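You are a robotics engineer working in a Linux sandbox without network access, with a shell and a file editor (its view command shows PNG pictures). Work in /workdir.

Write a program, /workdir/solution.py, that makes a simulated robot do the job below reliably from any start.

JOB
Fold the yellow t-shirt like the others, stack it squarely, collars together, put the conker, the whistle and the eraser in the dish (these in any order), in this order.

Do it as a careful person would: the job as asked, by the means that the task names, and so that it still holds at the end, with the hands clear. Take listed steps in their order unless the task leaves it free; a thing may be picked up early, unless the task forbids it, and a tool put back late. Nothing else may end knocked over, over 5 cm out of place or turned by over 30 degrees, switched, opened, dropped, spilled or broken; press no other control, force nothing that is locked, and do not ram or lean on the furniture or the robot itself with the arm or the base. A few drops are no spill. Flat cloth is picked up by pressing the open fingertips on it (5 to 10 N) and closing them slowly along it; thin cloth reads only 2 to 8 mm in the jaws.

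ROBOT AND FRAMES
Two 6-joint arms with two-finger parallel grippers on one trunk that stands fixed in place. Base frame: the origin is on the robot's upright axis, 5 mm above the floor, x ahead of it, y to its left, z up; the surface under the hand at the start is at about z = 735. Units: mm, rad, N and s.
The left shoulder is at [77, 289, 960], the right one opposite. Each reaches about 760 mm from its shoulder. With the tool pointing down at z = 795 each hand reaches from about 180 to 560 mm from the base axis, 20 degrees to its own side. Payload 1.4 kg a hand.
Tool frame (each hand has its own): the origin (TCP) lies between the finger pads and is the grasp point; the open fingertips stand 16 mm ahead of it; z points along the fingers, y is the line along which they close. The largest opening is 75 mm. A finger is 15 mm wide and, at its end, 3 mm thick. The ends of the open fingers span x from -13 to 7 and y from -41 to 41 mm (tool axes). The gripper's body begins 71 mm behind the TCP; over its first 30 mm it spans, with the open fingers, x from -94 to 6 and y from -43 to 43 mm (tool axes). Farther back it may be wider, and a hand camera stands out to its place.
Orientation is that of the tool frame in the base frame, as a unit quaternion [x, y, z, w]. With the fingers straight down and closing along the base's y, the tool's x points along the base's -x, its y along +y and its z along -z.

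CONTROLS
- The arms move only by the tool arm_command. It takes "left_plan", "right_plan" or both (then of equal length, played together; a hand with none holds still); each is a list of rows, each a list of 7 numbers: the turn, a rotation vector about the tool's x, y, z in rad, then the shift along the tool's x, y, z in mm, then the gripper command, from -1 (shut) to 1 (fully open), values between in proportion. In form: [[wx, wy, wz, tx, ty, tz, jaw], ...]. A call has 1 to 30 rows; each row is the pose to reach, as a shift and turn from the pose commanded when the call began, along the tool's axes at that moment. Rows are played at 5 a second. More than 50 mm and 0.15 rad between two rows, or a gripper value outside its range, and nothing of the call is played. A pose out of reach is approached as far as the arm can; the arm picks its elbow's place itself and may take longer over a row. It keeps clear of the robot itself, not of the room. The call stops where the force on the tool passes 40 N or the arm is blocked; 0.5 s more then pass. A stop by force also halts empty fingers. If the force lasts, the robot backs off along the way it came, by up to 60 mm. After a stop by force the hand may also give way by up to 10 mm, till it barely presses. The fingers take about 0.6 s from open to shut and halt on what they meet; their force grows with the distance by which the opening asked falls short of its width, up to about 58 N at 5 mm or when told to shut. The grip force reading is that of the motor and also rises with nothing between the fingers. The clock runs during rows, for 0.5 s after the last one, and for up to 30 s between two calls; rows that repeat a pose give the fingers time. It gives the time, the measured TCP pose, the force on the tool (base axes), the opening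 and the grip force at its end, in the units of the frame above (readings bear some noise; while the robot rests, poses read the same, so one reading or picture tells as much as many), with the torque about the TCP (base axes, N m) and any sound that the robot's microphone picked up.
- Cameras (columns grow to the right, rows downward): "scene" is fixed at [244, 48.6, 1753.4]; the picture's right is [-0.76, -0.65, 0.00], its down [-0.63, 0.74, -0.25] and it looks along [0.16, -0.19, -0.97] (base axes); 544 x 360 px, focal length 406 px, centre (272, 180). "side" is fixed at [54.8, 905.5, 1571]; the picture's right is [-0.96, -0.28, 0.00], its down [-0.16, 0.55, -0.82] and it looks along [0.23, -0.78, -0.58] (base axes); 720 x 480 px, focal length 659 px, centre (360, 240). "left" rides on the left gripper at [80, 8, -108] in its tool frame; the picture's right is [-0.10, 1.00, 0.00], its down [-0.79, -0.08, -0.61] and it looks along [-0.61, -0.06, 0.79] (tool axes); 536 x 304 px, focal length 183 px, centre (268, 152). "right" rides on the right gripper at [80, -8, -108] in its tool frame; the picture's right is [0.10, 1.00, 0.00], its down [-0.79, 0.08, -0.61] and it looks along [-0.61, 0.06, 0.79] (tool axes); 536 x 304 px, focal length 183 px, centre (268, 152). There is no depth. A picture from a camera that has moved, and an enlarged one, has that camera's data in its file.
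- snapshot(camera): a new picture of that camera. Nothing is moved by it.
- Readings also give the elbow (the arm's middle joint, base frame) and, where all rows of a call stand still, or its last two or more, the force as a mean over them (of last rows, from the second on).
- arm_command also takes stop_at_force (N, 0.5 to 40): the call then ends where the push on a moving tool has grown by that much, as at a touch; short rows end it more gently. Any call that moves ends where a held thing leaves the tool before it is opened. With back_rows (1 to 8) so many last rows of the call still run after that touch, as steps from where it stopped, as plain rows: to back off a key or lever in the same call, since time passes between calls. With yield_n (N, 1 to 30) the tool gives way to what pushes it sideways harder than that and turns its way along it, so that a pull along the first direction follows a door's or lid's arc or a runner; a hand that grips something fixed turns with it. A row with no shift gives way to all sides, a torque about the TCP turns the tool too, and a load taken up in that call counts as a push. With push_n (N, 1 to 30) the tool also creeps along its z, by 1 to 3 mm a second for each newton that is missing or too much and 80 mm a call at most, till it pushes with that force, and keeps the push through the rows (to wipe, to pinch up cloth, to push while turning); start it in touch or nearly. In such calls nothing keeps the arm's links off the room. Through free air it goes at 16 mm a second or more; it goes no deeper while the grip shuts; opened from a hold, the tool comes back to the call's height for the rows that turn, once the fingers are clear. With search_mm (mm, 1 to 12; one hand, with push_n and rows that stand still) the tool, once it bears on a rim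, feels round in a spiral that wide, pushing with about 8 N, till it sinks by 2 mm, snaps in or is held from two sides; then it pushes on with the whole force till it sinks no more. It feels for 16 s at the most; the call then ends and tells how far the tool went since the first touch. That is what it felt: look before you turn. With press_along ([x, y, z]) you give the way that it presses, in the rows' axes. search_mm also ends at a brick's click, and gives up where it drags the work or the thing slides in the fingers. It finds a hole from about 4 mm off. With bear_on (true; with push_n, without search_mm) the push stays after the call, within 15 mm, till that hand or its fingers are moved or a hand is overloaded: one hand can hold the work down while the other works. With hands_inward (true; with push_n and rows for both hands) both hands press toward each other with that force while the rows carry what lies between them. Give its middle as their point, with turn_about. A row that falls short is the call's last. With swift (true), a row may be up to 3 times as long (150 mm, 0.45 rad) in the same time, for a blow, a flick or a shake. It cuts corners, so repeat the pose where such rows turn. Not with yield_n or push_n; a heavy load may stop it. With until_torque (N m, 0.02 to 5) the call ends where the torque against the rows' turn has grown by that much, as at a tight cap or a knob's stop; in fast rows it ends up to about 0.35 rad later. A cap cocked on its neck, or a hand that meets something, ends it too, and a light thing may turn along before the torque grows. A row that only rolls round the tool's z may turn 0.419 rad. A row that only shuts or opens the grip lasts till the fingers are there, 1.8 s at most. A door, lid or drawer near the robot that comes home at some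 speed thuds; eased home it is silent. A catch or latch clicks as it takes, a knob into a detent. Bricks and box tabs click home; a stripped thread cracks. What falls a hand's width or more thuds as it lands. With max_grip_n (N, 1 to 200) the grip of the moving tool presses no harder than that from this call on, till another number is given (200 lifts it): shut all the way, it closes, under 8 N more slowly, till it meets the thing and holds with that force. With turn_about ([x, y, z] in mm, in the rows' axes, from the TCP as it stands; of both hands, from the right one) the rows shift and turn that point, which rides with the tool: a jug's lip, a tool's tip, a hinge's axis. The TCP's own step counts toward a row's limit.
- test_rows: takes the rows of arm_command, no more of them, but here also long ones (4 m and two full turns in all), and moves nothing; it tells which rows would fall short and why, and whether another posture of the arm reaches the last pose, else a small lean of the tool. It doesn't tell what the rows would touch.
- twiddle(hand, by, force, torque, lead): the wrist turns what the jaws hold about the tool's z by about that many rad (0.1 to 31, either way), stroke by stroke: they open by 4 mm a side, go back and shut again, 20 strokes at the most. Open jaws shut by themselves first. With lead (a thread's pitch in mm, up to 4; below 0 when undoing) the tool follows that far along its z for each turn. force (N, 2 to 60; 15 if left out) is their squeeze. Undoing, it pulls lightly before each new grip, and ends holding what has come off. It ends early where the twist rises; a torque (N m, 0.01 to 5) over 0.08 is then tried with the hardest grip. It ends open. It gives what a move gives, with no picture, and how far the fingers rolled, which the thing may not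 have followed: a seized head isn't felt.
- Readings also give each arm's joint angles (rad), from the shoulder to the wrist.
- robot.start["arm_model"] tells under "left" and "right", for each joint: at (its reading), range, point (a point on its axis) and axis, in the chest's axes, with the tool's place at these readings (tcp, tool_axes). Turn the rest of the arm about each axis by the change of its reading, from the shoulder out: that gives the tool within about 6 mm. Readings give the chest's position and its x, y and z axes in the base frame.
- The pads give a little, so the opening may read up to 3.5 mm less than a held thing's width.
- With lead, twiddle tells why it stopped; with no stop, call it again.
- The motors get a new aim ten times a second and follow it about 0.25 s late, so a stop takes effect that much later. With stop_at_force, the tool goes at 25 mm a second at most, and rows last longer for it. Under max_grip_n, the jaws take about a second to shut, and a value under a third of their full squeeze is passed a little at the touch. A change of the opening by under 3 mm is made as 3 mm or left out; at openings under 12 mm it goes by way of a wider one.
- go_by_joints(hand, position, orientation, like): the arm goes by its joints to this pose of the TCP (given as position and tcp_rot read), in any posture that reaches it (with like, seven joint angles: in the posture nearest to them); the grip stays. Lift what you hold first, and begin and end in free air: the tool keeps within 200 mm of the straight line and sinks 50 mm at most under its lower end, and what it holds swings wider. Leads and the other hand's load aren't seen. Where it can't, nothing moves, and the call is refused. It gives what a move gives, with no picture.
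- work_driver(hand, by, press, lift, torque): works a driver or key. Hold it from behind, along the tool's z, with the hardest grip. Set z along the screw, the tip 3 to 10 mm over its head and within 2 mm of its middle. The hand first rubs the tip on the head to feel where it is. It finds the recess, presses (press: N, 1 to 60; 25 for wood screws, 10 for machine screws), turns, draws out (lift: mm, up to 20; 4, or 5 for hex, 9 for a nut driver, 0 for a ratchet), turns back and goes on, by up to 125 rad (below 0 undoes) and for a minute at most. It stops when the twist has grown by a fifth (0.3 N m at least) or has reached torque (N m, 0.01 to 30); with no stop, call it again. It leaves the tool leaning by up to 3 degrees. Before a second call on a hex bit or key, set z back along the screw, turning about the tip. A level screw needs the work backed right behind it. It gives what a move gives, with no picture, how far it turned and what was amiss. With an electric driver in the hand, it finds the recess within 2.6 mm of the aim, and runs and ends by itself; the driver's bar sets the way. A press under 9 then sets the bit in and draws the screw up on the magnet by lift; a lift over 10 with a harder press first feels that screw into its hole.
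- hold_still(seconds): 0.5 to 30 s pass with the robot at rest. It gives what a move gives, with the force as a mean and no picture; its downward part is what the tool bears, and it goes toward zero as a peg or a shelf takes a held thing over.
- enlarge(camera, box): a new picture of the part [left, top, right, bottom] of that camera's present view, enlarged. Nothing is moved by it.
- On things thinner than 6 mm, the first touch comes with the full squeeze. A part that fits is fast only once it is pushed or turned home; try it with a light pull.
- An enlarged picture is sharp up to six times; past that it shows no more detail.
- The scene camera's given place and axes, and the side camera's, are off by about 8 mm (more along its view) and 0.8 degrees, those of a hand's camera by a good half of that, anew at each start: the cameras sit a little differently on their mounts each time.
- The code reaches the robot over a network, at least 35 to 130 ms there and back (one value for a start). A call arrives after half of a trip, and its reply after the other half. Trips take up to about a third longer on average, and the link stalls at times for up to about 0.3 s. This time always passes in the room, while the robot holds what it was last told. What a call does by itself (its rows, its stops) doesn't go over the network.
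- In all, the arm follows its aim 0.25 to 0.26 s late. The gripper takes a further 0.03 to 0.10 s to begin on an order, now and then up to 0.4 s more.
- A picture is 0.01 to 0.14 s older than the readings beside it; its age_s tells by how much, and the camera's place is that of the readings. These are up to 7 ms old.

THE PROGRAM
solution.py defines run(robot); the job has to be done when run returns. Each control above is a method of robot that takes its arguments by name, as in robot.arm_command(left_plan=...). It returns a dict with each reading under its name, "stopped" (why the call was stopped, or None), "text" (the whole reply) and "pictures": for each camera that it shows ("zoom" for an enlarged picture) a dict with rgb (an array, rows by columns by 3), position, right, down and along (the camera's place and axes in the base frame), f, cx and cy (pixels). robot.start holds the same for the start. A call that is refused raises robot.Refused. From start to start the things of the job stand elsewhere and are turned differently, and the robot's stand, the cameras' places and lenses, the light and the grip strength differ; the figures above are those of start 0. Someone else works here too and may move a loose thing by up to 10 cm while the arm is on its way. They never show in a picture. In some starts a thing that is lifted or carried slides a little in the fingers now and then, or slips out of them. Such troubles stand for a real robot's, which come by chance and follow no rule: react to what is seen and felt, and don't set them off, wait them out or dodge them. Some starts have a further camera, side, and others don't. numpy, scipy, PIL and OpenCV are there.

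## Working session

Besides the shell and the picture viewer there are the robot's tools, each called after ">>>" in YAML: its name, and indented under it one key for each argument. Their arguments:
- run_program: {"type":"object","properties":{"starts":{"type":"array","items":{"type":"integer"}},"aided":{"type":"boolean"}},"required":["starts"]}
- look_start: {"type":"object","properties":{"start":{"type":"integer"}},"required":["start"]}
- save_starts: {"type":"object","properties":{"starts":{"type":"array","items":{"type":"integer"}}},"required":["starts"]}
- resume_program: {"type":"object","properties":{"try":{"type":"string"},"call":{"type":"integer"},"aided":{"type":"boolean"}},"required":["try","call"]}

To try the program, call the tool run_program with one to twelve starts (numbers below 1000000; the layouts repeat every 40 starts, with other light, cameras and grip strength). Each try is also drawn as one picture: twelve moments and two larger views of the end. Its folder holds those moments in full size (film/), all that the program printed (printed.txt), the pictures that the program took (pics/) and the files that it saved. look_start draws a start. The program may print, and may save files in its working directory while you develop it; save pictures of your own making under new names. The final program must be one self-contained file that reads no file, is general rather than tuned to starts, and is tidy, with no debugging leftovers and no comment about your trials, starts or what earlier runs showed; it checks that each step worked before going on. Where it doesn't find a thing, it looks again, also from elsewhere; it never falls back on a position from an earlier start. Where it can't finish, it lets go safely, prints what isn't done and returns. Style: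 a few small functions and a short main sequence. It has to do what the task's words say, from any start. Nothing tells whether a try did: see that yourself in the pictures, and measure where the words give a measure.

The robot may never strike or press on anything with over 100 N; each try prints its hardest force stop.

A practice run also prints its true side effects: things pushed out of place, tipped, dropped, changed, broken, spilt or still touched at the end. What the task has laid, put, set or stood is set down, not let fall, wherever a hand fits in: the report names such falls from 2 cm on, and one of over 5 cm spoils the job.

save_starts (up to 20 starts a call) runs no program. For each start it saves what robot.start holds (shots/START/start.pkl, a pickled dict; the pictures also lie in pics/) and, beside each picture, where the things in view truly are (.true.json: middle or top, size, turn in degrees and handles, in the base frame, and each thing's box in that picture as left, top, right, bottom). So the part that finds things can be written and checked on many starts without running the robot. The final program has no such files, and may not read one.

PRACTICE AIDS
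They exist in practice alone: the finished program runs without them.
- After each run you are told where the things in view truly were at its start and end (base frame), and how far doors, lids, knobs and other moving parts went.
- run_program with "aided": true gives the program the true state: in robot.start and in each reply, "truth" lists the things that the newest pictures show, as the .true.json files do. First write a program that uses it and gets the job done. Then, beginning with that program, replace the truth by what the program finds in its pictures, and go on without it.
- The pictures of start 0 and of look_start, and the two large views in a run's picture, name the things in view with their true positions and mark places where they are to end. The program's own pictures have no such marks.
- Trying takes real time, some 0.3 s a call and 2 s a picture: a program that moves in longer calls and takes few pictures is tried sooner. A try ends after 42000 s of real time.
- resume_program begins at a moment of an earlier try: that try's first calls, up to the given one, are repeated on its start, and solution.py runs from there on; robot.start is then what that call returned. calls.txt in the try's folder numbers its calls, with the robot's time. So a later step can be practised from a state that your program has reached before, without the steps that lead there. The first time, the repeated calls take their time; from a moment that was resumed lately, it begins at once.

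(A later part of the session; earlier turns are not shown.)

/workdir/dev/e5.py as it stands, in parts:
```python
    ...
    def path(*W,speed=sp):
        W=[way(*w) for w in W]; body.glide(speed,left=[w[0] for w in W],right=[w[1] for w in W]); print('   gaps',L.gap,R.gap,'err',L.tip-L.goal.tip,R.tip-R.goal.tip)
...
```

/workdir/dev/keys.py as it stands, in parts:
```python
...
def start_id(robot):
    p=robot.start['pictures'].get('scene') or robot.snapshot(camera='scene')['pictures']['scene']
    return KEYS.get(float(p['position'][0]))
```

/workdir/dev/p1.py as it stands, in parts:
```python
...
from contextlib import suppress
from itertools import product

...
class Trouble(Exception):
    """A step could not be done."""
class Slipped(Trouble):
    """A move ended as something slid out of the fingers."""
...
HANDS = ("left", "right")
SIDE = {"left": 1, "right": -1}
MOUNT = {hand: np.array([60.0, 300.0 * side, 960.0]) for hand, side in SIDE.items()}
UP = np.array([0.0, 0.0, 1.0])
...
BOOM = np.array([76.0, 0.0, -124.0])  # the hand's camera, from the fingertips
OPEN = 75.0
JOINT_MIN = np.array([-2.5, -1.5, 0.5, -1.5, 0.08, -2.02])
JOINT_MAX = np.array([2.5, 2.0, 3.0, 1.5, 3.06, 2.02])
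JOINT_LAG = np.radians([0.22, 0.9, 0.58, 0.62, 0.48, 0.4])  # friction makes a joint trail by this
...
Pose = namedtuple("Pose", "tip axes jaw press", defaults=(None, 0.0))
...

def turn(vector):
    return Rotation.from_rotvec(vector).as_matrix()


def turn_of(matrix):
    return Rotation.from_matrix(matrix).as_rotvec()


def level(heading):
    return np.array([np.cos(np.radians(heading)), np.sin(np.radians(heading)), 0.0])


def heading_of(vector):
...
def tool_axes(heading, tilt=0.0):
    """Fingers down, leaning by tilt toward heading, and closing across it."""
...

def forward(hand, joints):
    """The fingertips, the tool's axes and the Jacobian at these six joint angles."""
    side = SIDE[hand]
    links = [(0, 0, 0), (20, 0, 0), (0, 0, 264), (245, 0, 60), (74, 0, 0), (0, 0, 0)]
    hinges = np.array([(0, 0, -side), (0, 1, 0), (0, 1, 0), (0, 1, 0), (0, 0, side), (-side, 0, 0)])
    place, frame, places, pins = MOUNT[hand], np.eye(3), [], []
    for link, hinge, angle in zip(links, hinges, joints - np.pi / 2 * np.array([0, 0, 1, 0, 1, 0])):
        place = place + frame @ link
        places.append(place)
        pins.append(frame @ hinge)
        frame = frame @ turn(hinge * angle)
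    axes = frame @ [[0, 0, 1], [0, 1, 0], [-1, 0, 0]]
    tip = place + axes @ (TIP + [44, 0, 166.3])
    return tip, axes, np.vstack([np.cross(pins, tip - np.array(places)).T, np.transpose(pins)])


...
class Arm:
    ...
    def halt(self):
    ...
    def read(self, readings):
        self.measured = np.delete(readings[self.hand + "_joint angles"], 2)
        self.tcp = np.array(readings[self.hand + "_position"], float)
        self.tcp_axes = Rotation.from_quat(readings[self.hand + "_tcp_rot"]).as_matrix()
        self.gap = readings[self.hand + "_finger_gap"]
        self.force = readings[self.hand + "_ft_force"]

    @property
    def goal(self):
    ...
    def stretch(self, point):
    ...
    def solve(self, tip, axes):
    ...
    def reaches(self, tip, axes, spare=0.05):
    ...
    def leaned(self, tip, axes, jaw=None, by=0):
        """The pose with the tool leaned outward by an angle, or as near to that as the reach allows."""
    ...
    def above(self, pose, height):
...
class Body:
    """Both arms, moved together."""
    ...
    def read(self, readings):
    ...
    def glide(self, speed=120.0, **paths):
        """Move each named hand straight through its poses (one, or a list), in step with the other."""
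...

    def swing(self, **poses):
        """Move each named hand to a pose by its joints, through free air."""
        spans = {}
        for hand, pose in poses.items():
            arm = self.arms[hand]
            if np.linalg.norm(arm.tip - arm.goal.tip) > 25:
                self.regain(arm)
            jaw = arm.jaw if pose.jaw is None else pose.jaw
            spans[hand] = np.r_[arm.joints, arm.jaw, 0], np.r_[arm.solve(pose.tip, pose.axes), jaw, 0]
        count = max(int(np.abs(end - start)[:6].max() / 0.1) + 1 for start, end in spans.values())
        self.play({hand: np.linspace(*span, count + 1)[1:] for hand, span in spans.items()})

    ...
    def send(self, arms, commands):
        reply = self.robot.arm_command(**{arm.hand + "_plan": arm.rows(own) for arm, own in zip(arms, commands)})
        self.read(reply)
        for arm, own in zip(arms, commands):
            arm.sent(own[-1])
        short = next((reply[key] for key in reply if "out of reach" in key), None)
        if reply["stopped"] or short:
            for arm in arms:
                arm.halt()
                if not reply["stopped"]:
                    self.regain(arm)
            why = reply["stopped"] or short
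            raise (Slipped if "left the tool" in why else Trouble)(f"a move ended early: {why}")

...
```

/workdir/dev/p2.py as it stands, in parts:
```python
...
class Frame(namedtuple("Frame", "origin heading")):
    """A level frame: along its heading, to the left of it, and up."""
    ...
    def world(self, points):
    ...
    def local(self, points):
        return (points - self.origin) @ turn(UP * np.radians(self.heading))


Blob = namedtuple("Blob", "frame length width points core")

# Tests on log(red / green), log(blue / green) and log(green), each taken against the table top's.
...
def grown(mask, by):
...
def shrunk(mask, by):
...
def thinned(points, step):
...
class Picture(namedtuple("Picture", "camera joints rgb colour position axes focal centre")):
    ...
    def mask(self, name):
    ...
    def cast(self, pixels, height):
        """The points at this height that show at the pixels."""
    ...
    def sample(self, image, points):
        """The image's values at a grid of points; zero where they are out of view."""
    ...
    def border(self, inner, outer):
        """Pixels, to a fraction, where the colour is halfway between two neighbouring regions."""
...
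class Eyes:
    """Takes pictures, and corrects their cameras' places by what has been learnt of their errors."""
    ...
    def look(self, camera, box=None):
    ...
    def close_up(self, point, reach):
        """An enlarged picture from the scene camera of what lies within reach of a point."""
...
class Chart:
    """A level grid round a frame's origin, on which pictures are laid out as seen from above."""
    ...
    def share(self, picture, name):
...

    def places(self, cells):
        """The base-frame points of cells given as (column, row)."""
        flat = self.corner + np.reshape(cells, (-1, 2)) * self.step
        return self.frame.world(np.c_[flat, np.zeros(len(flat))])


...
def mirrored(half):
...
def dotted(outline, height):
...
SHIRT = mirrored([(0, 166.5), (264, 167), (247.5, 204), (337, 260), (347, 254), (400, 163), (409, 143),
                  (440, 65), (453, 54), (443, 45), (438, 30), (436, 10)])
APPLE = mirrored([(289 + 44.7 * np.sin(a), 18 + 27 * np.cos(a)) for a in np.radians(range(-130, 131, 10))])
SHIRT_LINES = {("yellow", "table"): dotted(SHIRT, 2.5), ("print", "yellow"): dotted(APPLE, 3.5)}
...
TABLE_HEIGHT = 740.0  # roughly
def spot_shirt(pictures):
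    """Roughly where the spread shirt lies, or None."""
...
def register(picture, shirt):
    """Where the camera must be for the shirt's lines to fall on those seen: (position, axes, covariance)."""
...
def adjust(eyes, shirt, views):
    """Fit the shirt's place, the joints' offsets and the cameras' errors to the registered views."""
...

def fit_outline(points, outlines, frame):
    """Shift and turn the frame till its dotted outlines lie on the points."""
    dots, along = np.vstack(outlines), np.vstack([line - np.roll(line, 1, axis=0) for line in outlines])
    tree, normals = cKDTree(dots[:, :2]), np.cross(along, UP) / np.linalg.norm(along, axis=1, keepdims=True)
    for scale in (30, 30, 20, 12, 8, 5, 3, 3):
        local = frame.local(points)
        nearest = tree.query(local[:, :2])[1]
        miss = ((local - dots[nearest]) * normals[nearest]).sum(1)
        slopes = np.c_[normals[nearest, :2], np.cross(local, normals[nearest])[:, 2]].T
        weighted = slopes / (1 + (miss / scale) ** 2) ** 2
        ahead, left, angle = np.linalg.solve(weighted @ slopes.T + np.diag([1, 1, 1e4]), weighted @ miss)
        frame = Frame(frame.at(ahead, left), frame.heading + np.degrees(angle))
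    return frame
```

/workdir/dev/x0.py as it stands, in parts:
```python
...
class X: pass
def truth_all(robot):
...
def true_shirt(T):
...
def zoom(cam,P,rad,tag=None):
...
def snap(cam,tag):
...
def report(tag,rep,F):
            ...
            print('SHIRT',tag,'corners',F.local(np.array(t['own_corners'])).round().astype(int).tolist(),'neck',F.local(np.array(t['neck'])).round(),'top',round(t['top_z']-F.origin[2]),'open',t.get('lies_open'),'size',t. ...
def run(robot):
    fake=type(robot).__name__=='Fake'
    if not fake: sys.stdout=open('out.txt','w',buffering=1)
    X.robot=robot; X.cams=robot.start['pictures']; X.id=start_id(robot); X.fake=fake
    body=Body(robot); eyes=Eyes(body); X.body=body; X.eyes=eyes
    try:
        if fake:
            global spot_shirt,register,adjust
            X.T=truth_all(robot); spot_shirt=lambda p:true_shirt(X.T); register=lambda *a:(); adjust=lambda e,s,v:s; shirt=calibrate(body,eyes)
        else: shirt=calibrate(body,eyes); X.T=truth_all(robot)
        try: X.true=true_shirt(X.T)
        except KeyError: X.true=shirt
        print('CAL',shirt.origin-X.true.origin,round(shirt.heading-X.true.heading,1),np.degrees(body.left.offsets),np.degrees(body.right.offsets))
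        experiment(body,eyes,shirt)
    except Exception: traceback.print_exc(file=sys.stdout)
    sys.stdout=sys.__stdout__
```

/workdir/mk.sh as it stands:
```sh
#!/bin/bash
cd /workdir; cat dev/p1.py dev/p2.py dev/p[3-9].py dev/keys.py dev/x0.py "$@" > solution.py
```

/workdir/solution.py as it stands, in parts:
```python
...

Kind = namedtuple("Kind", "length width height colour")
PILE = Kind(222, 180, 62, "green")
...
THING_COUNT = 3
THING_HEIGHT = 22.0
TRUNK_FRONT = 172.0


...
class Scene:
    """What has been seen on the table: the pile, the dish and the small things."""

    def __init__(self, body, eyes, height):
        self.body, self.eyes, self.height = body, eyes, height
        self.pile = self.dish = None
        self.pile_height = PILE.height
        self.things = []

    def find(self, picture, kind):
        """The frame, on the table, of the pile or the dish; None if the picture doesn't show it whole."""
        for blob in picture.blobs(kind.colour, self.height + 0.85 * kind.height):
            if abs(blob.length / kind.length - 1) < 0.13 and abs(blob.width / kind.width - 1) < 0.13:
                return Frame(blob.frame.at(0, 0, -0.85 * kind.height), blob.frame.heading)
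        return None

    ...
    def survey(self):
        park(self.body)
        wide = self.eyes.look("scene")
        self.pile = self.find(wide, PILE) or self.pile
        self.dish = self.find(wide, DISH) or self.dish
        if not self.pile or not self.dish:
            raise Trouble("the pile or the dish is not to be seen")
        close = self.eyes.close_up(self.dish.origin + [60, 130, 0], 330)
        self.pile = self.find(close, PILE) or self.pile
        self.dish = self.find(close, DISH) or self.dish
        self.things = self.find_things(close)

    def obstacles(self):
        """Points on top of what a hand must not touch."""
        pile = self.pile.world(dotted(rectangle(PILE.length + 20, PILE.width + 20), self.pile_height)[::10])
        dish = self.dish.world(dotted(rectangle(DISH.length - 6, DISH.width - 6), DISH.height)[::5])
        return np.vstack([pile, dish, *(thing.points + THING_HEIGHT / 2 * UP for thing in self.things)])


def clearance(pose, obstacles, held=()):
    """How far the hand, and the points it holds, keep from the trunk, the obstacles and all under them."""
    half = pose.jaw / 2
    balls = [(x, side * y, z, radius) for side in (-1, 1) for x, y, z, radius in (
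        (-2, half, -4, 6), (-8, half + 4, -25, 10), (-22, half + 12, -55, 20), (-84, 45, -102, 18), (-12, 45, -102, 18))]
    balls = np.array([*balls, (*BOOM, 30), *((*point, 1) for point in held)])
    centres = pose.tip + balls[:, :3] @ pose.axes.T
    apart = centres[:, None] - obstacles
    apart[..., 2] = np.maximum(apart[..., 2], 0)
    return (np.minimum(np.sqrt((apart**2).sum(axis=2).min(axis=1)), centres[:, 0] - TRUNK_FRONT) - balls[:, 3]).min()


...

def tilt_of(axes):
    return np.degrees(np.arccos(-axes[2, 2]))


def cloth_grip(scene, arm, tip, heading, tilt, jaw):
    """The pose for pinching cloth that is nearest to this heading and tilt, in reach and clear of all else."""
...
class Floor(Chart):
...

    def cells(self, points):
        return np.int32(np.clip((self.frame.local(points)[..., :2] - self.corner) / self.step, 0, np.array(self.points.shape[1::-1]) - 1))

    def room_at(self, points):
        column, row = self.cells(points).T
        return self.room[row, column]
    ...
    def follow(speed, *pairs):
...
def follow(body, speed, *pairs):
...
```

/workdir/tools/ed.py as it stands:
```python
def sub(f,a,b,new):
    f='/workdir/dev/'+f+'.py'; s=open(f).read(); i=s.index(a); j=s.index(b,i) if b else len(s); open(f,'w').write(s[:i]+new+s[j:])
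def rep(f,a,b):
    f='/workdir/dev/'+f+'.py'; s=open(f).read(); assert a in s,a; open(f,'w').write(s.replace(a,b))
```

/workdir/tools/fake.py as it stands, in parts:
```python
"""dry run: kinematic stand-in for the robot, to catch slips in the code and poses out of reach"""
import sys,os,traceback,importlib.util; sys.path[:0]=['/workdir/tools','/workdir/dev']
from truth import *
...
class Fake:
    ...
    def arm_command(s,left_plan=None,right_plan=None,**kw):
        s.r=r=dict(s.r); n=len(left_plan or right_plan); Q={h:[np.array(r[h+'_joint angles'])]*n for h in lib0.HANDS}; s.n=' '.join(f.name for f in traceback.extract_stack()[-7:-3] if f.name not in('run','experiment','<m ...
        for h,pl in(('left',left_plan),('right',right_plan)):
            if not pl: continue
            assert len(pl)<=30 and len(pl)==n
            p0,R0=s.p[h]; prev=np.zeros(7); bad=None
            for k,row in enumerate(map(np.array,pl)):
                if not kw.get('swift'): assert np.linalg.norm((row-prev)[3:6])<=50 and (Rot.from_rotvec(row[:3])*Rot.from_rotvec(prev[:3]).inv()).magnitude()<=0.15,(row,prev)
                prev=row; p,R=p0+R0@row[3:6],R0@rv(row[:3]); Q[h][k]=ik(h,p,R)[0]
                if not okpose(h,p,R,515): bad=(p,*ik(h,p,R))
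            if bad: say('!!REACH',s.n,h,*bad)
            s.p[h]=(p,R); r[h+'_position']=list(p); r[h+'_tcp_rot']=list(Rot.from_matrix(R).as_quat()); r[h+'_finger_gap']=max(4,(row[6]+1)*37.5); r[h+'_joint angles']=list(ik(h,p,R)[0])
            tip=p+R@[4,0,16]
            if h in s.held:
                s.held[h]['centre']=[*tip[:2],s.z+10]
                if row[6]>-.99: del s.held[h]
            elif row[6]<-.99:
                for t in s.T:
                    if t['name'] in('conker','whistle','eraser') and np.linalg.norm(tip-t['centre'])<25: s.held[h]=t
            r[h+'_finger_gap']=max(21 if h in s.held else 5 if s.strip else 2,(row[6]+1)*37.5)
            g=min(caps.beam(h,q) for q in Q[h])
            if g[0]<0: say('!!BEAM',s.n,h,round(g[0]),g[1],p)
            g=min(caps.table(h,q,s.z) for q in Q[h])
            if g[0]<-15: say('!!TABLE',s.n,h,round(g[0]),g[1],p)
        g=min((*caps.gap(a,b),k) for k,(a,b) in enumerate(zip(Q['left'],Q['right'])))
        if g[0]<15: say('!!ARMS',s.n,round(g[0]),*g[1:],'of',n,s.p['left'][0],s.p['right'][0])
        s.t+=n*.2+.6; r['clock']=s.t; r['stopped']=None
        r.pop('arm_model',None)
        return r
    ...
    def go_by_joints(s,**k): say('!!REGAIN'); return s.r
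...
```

View /workdir/view/b.png

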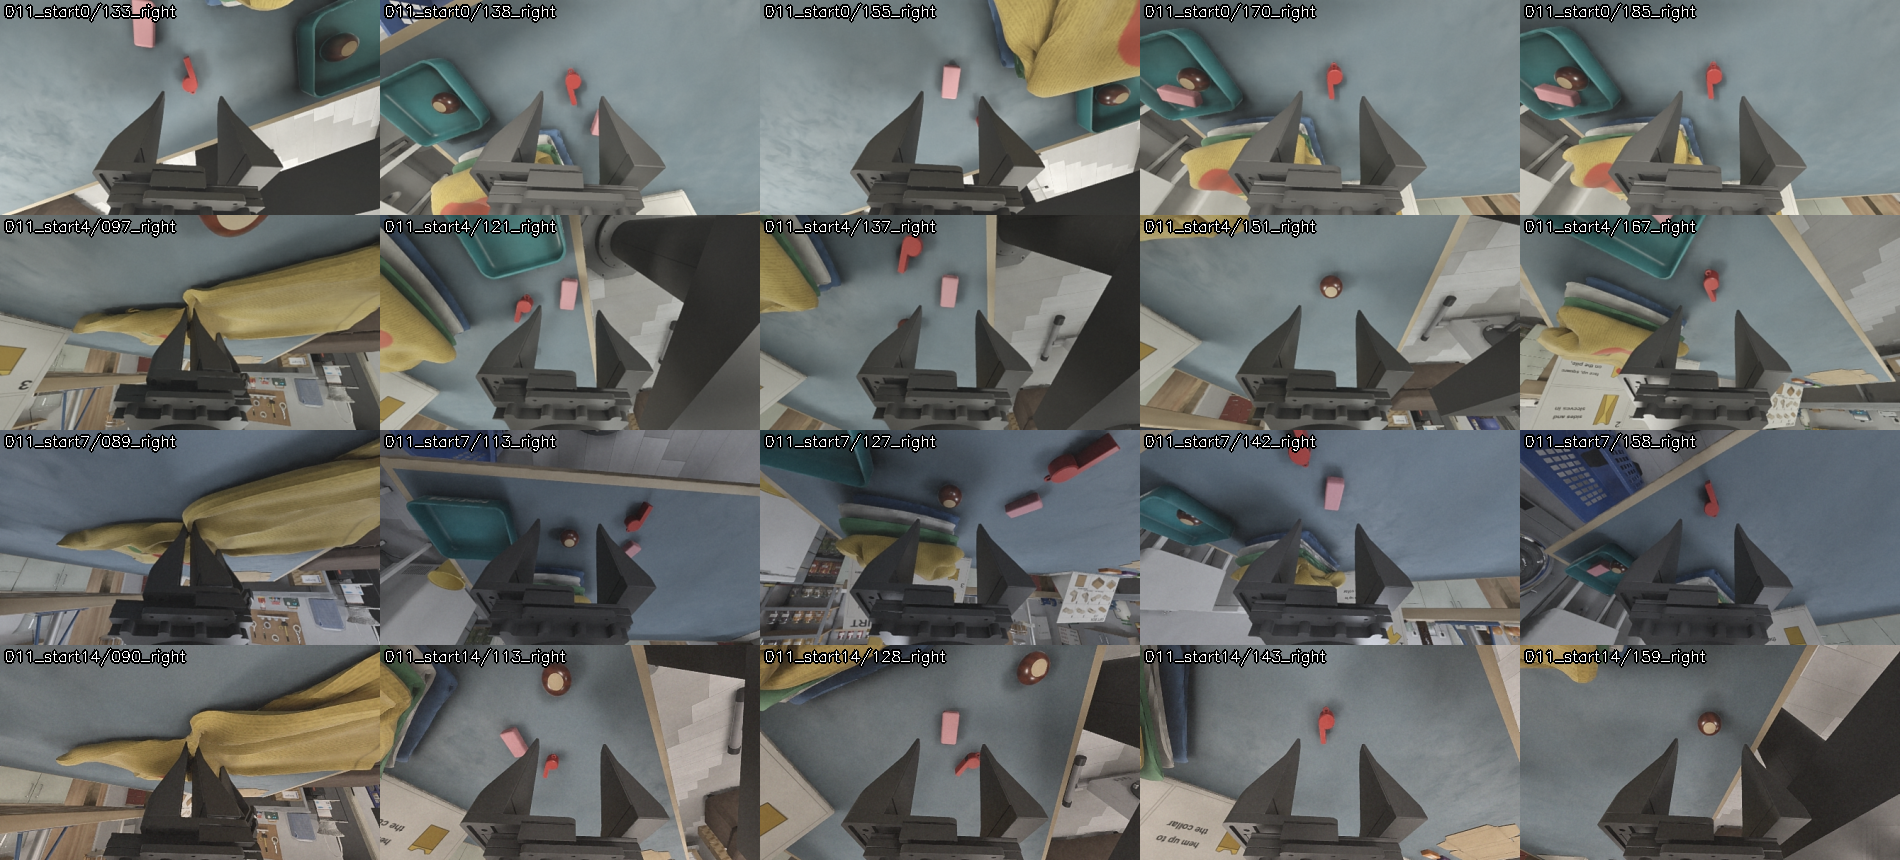

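```bash
cd /workdir && mkdir -p old && cp dev/p[1-6].py dev/x0.py dev/e8.py old/ && python3 - <<'EOF'
import sys,re; sys.path.insert(0,'tools')
from ed import *
rep('p1','''        self.force = readings[self.hand + "_ft_force"]
''','')
rep('p1','''def turn(vector):''','''def distance(one, other):
    return np.linalg.norm(one - other, axis=-1)


def turn(vector):''')
rep('p1','''def forward(hand, joints):''','''def tilt_of(axes):
    return np.degrees(np.arccos(-axes[2, 2]))


def forward(hand, joints):''')
sub('p1','        short = next(',None,'''            if reply["stopped"]:
                arm.halt()
        if reply["stopped"]:
            raise (Slipped if "left the tool" in reply["stopped"] else Trouble)(f"a move {reply['stopped']}")
        for arm in arms:
            if any(key.startswith(arm.hand + " hand out of reach") for key in reply):
                short = distance(arm.tip, arm.goal.tip)
                self.regain(arm)
                if short > 25:
                    raise Trouble(f"the {arm.hand} hand fell short of its goal")

    def regain(self, arm):
        """Give an arm whose commanded pose is in doubt a known one again: the pose that it is in."""
        with suppress(self.robot.Refused):
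            reply = self.robot.go_by_joints(hand=arm.hand, position=arm.tcp.tolist(),
                                            orientation=Rotation.from_matrix(arm.tcp_axes).as_quat().tolist(),
                                            like=np.insert(arm.measured, 2, 0).tolist())
            arm.halt()
            self.read(reply)
''')
rep('p1','''    def swing(self, **poses):''','''    def follow(self, speed, *pairs):
        """Move both hands through pairs of poses."""
        self.glide(speed, **{hand: [pair[hand] for pair in pairs] for hand in HANDS})

    def swing(self, **poses):''')
sub('p2','def fit_outline',None,'''def fit_outline(points, outlines, frame):
    """Shift and turn the frame till its dotted outlines lie on the points: (how many agree, frame)."""
    dots, along = np.vstack(outlines), np.vstack([line - np.roll(line, 1, axis=0) for line in outlines])
    tree, normals = cKDTree(dots[:, :2]), np.cross(along, UP) / np.linalg.norm(along, axis=1, keepdims=True)
    for scale in (30, 30, 20, 12, 8, 5, 3, 3):
        local = frame.local(points)
        apart, nearest = tree.query(local[:, :2])
        miss = ((local - dots[nearest]) * normals[nearest]).sum(1)
        slopes = np.c_[normals[nearest, :2], np.cross(local, normals[nearest])[:, 2]].T
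        weighted = slopes / (1 + (apart / scale) ** 2) ** 2
        ahead, left, angle = np.linalg.solve(weighted @ slopes.T + np.diag([1, 1, 1e4]), weighted @ miss)
        frame = Frame(frame.at(ahead, left), frame.heading + np.degrees(angle))
    return np.sum(apart < 6), frame


def relocate(pictures, lines, frame):
    """Where a pattern lies that is expected near this frame; None if too little of it is seen."""
    points = np.vstack([picture.cast(picture.border(*colours), frame.origin[2] + dots[0, 2])
                        for picture in pictures for colours, dots in lines.items()])
    dots = frame.world(np.vstack(list(lines.values())))
    points = thinned(points[cKDTree(dots).query(points)[0] < 110], 3)
    agreeing, frame = max((fit_outline(points, list(lines.values()), Frame(frame.at(*shift), frame.heading))
                           for shift in product((0, -60, 60), repeat=2)), key=lambda fit: fit[0])
    return frame if agreeing > len(dots) / 12 else None
''')
EOF
cat > dev/p3.py <<'EOF'


# ---------------------------------------------------------------- getting ready

def ready_pose(hand):
    return Pose(np.array([370.0, 330.0 * SIDE[hand], 995.0]), tool_axes(5 * SIDE[hand], 20))


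def parked_pose(hand):
    return Pose(np.array([130.0, 620.0 * SIDE[hand], 995.0]), tool_axes(78 * SIDE[hand], 20))


def get_ready(body, hands=HANDS):
    body.swing(**{hand: ready_pose(hand) for hand in hands})


def park(body, hands=HANDS):
    """Take the hands out of the scene camera's view of the work."""
    hands = [hand for hand in hands if distance(body.arms[hand].tip, parked_pose(hand).tip) > 40]
    if hands:
        get_ready(body, hands)
        body.swing(**{hand: parked_pose(hand) for hand in hands})


def look_round(eyes, hands):
    """Pictures of the table from the hands, each held high at three places."""
    body = eyes.body
    for hand in hands:
        get_ready(body, [hand])
        for bearing in np.array([0, -25, -50]) * SIDE[hand]:
            tip = MOUNT[hand] + 380 * level(bearing) - 20 * UP
            body.swing(**{hand: body.arms[hand].leaned(tip, tool_axes(bearing, -15), OPEN)})
            yield eyes.look(hand)
        park(body, [hand])


# Views of the spread shirt: the fingertips in its frame, then the tool's heading and tilt.
GAUGE_VIEWS = {
    "left": [(250, 0, 200, 0, 0), (120, 0, 150, 0, -15), (250, -100, 150, -30, 20),
             (330, -94, 60, 0, 40), (215, 0, 60, -60, 20), (215, 0, 60, 60, 0)],
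    "right": [(100, -250, 200, 45, 20), (150, -330, 120, 0, 0), (150, -330, 120, 120, 0),
              (100, -250, 120, 70, 10), (215, -190, 90, 45, 40), (60, -110, 90, 75, 40)],
}


def calibrate(body, eyes):
    """Find the shirt, and learn from it how the arms and the cameras are off."""
    park(body)
    picture = eyes.take("scene")
    shirt = spot_shirt([picture]) or spot_shirt([picture, *look_round(eyes, HANDS)])
    if not shirt:
        raise Trouble("no spread yellow t-shirt is to be seen")
    views = [(picture, *register(picture, shirt))]
    for hand, arm in body.arms.items():
        get_ready(body, [hand])
        for count, (*place, heading, tilt) in enumerate(GAUGE_VIEWS[hand]):
            body.glide(240, **{hand: arm.leaned(shirt.at(*place), tool_axes(heading, tilt), OPEN)})
            picture = eyes.take(hand)
            views.append((picture, *register(picture, shirt)))
            if count % 3 == 2:
                shirt = adjust(eyes, shirt, views)
        park(body, [hand])
    return shirt
EOF
cat > dev/p4.py <<'EOF'


# ---------------------------------------------------------------- what else is on the table

def rectangle(length, width):
    return mirrored([(-length / 2, width / 2), (length / 2, width / 2)])


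Kind = namedtuple("Kind", "length width height colour")
PILE = Kind(222, 180, 62, "green")
DISH = Kind(125, 105, 28, "dish")
DISH_LINES = {("dish", "table"): dotted(rectangle(DISH.length, DISH.width), DISH.height - 2)}
DISH_FLOOR = 4.0
THING_COUNT = 3
THING_HEIGHT = 22.0
TRUNK_FRONT = 172.0


class Scene:
    """What has been seen on the table: the pile, the dish and the small things."""

    def __init__(self, robot):
        self.body = Body(robot)
        self.eyes = Eyes(self.body)
        self.height, self.pile_height = TABLE_HEIGHT, PILE.height
        self.pile = self.dish = None
        self.things = []

    def find(self, picture, kind):
        """The frame, on the table, of the pile or the dish; None if the picture doesn't show it whole."""
        for blob in picture.blobs(kind.colour, self.height + 0.85 * kind.height):
            if abs(blob.length / kind.length - 1) < 0.13 and abs(blob.width / kind.width - 1) < 0.13:
                return Frame(blob.frame.at(0, 0, -0.85 * kind.height), blob.frame.heading)
        return None

    def find_things(self, picture):
        """The brown, red and pink patches that lie in the dish, or near it with table all round them."""
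        ground = picture.mask("table") | picture.mask("dish")
        ring = 38 * np.array([[level(angle) for angle in range(0, 360, 10)]])
        near = [blob for blob in picture.blobs("warm", self.height + THING_HEIGHT / 2)
                if blob.width > 12 and blob.length > 20 and distance(blob.core, self.dish.origin) < 480]
        return [blob._replace(points=thinned(blob.points, 4)) for blob in near
                if self.in_dish(blob) or blob.length < 105 and picture.sample(ground, blob.core + ring).mean() > 0.25]

    def in_dish(self, thing):
        return np.all(np.abs(self.dish.local(thing.core)[:2]) < [DISH.length / 2, DISH.width / 2])

    def loose(self):
        return [thing for thing in self.things if not self.in_dish(thing)]

    def note(self, picture):
        self.pile = self.find(picture, PILE) or self.pile
        self.dish = self.find(picture, DISH) or self.dish
        return self.pile and self.dish

    def survey(self, expected=0):
        """Look over the table; from the hands too if the pile, the dish or so many loose things aren't seen."""
        park(self.body)
        if not any(map(self.note, chain([self.eyes.look("scene")], look_round(self.eyes, HANDS[::-1])))):
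            raise Trouble("the pile or the dish is not to be seen")
        park(self.body)
        close = self.eyes.close_up(self.dish.origin + [60, 130, 0], 330)
        self.note(close)
        self.things = []
        for picture in chain([close], look_round(self.eyes, HANDS[::-1])):
            self.things += [thing for thing in self.find_things(picture)
                            if all(distance(thing.core, known.core) > 25 for known in self.things)]
            if len(self.loose()) >= expected or len(self.things) >= THING_COUNT:
                break
        park(self.body)

    def obstacles(self):
        """Points on top of what a hand must not touch."""
        pile = self.pile.world(dotted(rectangle(PILE.length + 20, PILE.width + 20), self.pile_height)[::10])
        dish = self.dish.world(dotted(rectangle(DISH.length - 6, DISH.width - 6), DISH.height)[::5])
        return np.vstack([pile, dish, *(thing.points + THING_HEIGHT / 2 * UP for thing in self.things)])


class Floor(Chart):
    """How far each place on the table is from its edge, and from all on it but the small things and the shirt."""

    def __init__(self, scene, shirt):
        super().__init__(Frame(np.array([500.0, 50.0, scene.height]), 0.0), 400, 550, 2.0)
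        free = np.uint8(self.share(scene.eyes.look("scene"), "table") > 0.5)
        cv2.fillPoly(free, [self.cells(shirt.world(dotted(SHIRT, 0)))], 1)
        for thing in scene.things:
            cv2.circle(free, self.cells(thing.frame.origin).tolist(), 15, 1, -1)
        self.room = self.step * cv2.distanceTransform(np.uint8(shrunk(grown(free, 4), 4)), cv2.DIST_L2, 5)

    def room_at(self, points):
        column, row = self.cells(points).T
        return self.room[row, column]


def clearance(pose, obstacles, held=()):
    """How far the hand, and the points it holds, keep from the trunk, the obstacles and all under them."""
    half = pose.jaw / 2
    one_side = [(-2, half, -4, 6), (-8, half + 4, -25, 10), (-22, half + 12, -55, 20), (-84, 45, -102, 18),
                (-12, 45, -102, 18)]
    balls = np.array([*one_side, *np.multiply(one_side, [1, -1, 1, 1]), (*BOOM, 30), *((*point, 1) for point in held)])
    centres = pose.tip + balls[:, :3] @ pose.axes.T
    apart = centres[:, None] - obstacles
    apart[..., 2] = np.maximum(apart[..., 2], 0)
    return (np.minimum(np.sqrt((apart**2).sum(axis=2).min(axis=1)), centres[:, 0] - TRUNK_FRONT) - balls[:, 3]).min()


def best(options, otherwise):
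    """The choice with the highest merit, of (merit, choice) pairs."""
    if not options:
        raise Trouble(otherwise)
    return max(options, key=lambda option: option[0])[1]


def lowest(axes):
    """How far over a surface the fingertips must stay for the hand's camera to clear it."""
    return max(46 - (axes @ BOOM)[2], 0)


def let_go(scene):
    """Lower what the hands hold, open them and lift them clear."""
    body = scene.body
    holding = [arm for arm in body.arms.values() if arm.jaw == 0 and arm.gap > EMPTY]
    if holding:
        near_pile = any(arm.gap < THIN and distance(arm.tip[:2], scene.pile.origin[:2]) < 280 for arm in holding)
        height = scene.height + 10 + near_pile * scene.pile_height
        with suppress(Trouble):
            body.glide(80, **{arm.hand: arm.above(arm.goal, min(height + lowest(arm.goal.axes) - arm.tip[2], 0))
                              for arm in holding})
    for hand, arm in body.arms.items():
        with suppress(Trouble):
            body.glide(**{hand: [arm.goal._replace(jaw=min(arm.gap + 15, OPEN), press=0.0)] * 2})
    with suppress(Trouble):
        body.glide(**{hand: arm.above(arm.goal, np.clip(950 - arm.tip[2], 0, 130)) for hand, arm in body.arms.items()})
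EOF
cat > dev/p5.py <<'EOF'


# ---------------------------------------------------------------- moving the small things

def plan_grasp(scene, thing, hands):
    """The arm, pose and tilt for taking a thing at its thickest place."""
    obstacles, options = scene.obstacles(), []
    for hand, heading in product(hands, thing.frame.heading + np.arange(0, 360, 15)):
        arm, frame = scene.body.arms[hand], Frame(thing.core, heading)
        along, across, _ = frame.local(thing.points).T
        band = across[abs(along) < abs(along).min() + 9]
        tip = frame.at(-2, (band.max() + band.min()) / 2, GRASP_HEIGHT - THING_HEIGHT / 2)
        for tilt, spare in product((0, 10, -10, 20, -20, 30, 37), (36, 20)):
            pose = Pose(tip, tool_axes(heading, tilt), min(np.ptp(band) + spare, OPEN))
            if arm.reaches(tip, pose.axes, 0.12):
                awkward = np.ptp(band) / 3 + np.ptp(across) / 6 + abs(tilt) / 10 + abs(arm.solve(tip, pose.axes)[5])
                options.append((min(clearance(pose, obstacles), 10) + spare / 5 - awkward, (arm, pose, tilt)))
    return best(options, "a small thing is out of reach")


def approach(scene, thing, hands):
    """Bring a hand over a thing and look at it from there: (the thing as now seen, arm, grasp, tilt)."""
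    body = scene.body
    arm, pose, tilt = plan_grasp(scene, thing, hands)
    get_ready(body, [arm.hand])
    for _ in range(3):
        body.swing(**{arm.hand: arm.above(pose, 140)})
        body.glide(**{arm.hand: arm.above(pose, 55)})
        apart = [(distance(other.core, thing.core), other) for other in scene.find_things(scene.eyes.look(arm.hand))]
        thing = best([(-gap, other) for gap, other in apart if gap < 25], "a small thing is no longer where it was")
        hovering, (_, pose, tilt) = pose, plan_grasp(scene, thing, [arm.hand])
        if np.linalg.norm(turn_of(pose.axes @ hovering.axes.T)) < 0.8:
            break
        body.glide(**{arm.hand: arm.above(hovering, 140)})
    else:
        body.swing(**{arm.hand: arm.above(pose, 140)})
    return thing, arm, pose, tilt


def take(scene, thing, hands):
    """Grasp a thing: (arm, tilt, the thing's points in the tool's axes)."""
    scene.things = [other for other in scene.things if other is not thing]
    thing, arm, pose, tilt = approach(scene, thing, hands)
    shut = pose._replace(jaw=0)
    scene.body.glide(80, **{arm.hand: [arm.above(pose, 40), pose, pose, shut, shut]})
    if arm.gap < THIN:
        raise Trouble("the fingers missed a small thing")
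    return arm, tilt, (thinned(thing.points, 6) - pose.tip) @ pose.axes


def plan_setting(scene, arm, tilt, held, spots):
    """The pose that sets what is held on one of the spots, given as (point, merit), where there is room."""
    middle = (held.min(axis=0) + held.max(axis=0)) / 2
    obstacles, options = scene.obstacles(), []
    for (point, merit), angle, more in product(spots, range(0, 360, 15), (0, 12, -12, 24)):
        axes = tool_axes(scene.dish.heading + angle, tilt + more)
        pose = Pose(point - axes @ middle * [1, 1, 0] + GRASP_HEIGHT * UP, axes, arm.gap + 10)
        if tilt + more < 38 and arm.reaches(pose.tip, axes, 0.12):
            awkward = abs(more) / 6 + np.ptp(held @ axes.T @ level(scene.dish.heading + 90)) / 3
            options.append((min(clearance(pose, obstacles, held), 8) + merit - awkward, pose))
    return best(options, "no place for a small thing is in reach")


def carry_over(scene, arm, end, held):
    """Carry what is held to above a pose, no higher than needed to clear all that is on the way."""
    obstacles = scene.obstacles()
    tips, joints = np.linspace(arm.goal.tip, end.tip, 16), np.linspace(arm.joints, arm.solve(end.tip, end.axes), 16)
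    way = [Pose(np.r_[tip[:2], end.tip[2]], forward(arm.hand, own + arm.offsets)[1], 0) for tip, own in zip(tips, joints)]
    for height in (40, 60, 85, 110, 135):
        raised = [arm.above(pose, height) for pose in way]
        if min(clearance(pose._replace(jaw=arm.gap), obstacles, held) for pose in raised) > 14:
            break
    scene.body.glide(100, **{arm.hand: raised})
    if arm.gap < THIN / 2:
        raise Slipped("a small thing slipped out of the fingers")


def set_down(body, arm, pose):
    shut = pose._replace(jaw=0)
    body.glide(70, **{arm.hand: [arm.above(shut, 36), shut, shut._replace(press=1.5), pose, pose, pose, arm.above(pose, 50)]})
    body.glide(**{arm.hand: arm.above(pose, 140)})


def dish_spots(dish, thing):
    """Places in the dish: the long things lie side by side at one end, the round one at the other."""
    dish = Frame(dish.origin, dish.heading % 180)
    slots = [(-21, -19), (-21, 19)] if thing.length > 1.4 * thing.width else [(31, 0)]
    return [(dish.at(along + ahead, left + aside, DISH_FLOOR), -np.hypot(ahead, aside) / 3)
            for (along, left), ahead, aside in product(slots, (-4, 0, 4), (-4, 0, 4))]


def put_in_dish(scene, thing):
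    """Carry a thing over the dish, see from there where the dish is, and set the thing into it."""
    arms = scene.body.arms
    hands = [hand for hand in HANDS if arms[hand].stretch(scene.dish.origin) < 520]
    arm, tilt, held = take(scene, thing, hands)
    for _ in range(3):
        pose = plan_setting(scene, arm, tilt, held, dish_spots(scene.dish, thing))
        carry_over(scene, arm, pose, held)
        was, scene.dish = scene.dish, relocate([scene.eyes.look(arm.hand)], DISH_LINES, scene.dish) or scene.dish
        tip = scene.dish.world(was.local(pose.tip))
        if distance(tip, pose.tip) < 20:
            break
    set_down(scene.body, arm, arm.leaned(tip, pose.axes, pose.jaw))


def put_aside(scene, thing, places):
    """Move a thing to one of the places, given as (point, merit), well apart from the other things."""
    arm, tilt, held = take(scene, thing, HANDS)
    spots = [(point, merit + min([70, *(distance(point, other.core) for other in scene.things)]) / 4)
             for point, merit in places if arm.stretch(point) < 560]
    pose = plan_setting(scene, arm, tilt, held, sorted(spots, key=lambda spot: spot[1])[-25:])
    carry_over(scene, arm, pose, held)
    set_down(scene.body, arm, pose)


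def attempt(scene, action, *arguments):
    """Try a move of a small thing, and tell whether it worked."""
    try:
        action(scene, *arguments)
        return True
    except Trouble as trouble:
        print("Trying again, as", trouble)
        let_go(scene)
        return False


def fill_dish(scene):
    """Put the small things in the dish one by one, looking anew after each."""
    placed = 0
    for count in range(12):
        scene.survey(THING_COUNT - placed)
        loose = sorted(scene.loose(), key=lambda thing: distance(thing.core, scene.dish.origin))
        if not loose:
            break
        placed += attempt(scene, put_in_dish, loose[(count - placed) % len(loose)])
    if scene.loose() or max(placed, len(scene.things)) < THING_COUNT:
        raise Trouble("not all of them are seen to lie in it")
EOF
cat > dev/p6.py <<'EOF'


# ---------------------------------------------------------------- holding cloth

# A place in the shirt's pattern; the tool's heading against the shirt's, its tilt, its cant and its opening;
# how far the hand moves toward the hem as it closes; and the least that the jaws read with all layers in them.
Grip = namedtuple("Grip", "along left heading tilt cant jaw sweep least")
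PINCH_FORCE = 7.5


def cloth_pose(scene, arm, cloth, grip):
    """The pose nearest to a grip that is in reach and clear of all else."""
    obstacles, options = scene.obstacles(), []
    tip, cant = cloth.at(grip.along, grip.left, 2), turn(level(cloth.heading + 90) * np.radians(grip.cant))
    for askew, tilt in product(range(-50, 51, 5), range(0, 45, 2)):
        pose = Pose(tip, cant @ tool_axes(cloth.heading + grip.heading + askew, tilt), grip.jaw)
        if arm.reaches(tip, pose.axes, 0.08):
            awkward = abs(askew) / 3 + abs(tilt - grip.tilt) / 2 + max(tilt - 38, 0)
            options.append((2 * min(clearance(pose, obstacles), 8) - awkward, pose))
    return best(options, f"the {arm.hand} hand cannot reach the shirt")


def hover(scene, cloth, lines, grips):
    """Bring the hands over their grips, and follow the cloth if they see it elsewhere: (cloth, poses)."""
    body = scene.body
    for _ in range(3):
        poses = {hand: cloth_pose(scene, arm, cloth, grips[hand]) for hand, arm in body.arms.items()}
        get_ready(body)
        body.swing(**{hand: arm.above(poses[hand], 130) for hand, arm in body.arms.items()})
        seen = relocate([scene.eyes.look(hand) for hand in HANDS], lines, cloth) or cloth
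        if all(distance(seen.at(*grip[:2]), cloth.at(*grip[:2])) < 25 for grip in grips.values()):
            return cloth, poses
        cloth = seen
    raise Trouble("the shirt does not stay in one place")


def close_on(body, cloth, grips, poses, force):
    """Press the open fingertips on the cloth, close them slowly along it, and ease off."""
    paths = {}
    for hand, pose in poses.items():
        sweep = -grips[hand].sweep * level(cloth.heading)
        paths[hand] = [body.arms[hand].above(pose, 3),
                       *(Pose(pose.tip + part * sweep, pose.axes, (1 - part) * pose.jaw, force)
                         for part in (*np.linspace(0, 1, 7), 1))]
    try:
        body.glide(80, **paths)
    except Slipped:
        body.glide(80, **{hand: path[-1:] * 4 for hand, path in paths.items()})
    body.glide(**{hand: body.arms[hand].above(body.arms[hand].goal, 3) for hand in poses})


def pinch(scene, cloth, lines, grips):
    """Take hold of the cloth with both hands; a hand that got too little of it tries again."""
    body = scene.body
    cloth, poses = hover(scene, cloth, lines, grips)
    for count in range(3):
        body.glide(200, **{hand: body.arms[hand].above(pose, 12 if count else 40) for hand, pose in poses.items()})
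        close_on(body, cloth, grips, poses, PINCH_FORCE + count)
        poses = {hand: pose for hand, pose in poses.items()
                 if body.arms[hand].gap < (grips[hand].least if count < 2 else EMPTY)}
        if not poses:
            return cloth
        body.glide(**{hand: [pose._replace(jaw=jaw, press=PINCH_FORCE / 2) for jaw in np.linspace(0, pose.jaw, 4)]
                      for hand, pose in poses.items()})
        poses = {hand: pose._replace(jaw=min(pose.jaw + 10, OPEN)) for hand, pose in poses.items()}
    raise Trouble("the fingers got no hold of the shirt")


def carry_cloth(body, speed, *pairs):
    body.follow(speed, *pairs)
    if min(body.left.gap, body.right.gap) < EMPTY:
        raise Slipped("the shirt slipped out of the fingers")


def release(body):
    """Open both hands a little and draw them back along the fingers, then up."""
    paths = {}
    for hand, arm in body.arms.items():
        pose = arm.goal._replace(jaw=25)
        back = arm.leaned(pose.tip - 35 * pose.axes[:, 2], pose.axes)
        paths[hand] = [pose, pose, back, arm.leaned(back.tip + 90 * UP - 20 * level(arm.bearing(back.tip)), back.axes)]
    body.glide(100, **paths)
    get_ready(body, ["right"])
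    park(body)


# ---------------------------------------------------------------- the fold across

CROSS_FOLD = 230  # from the hem
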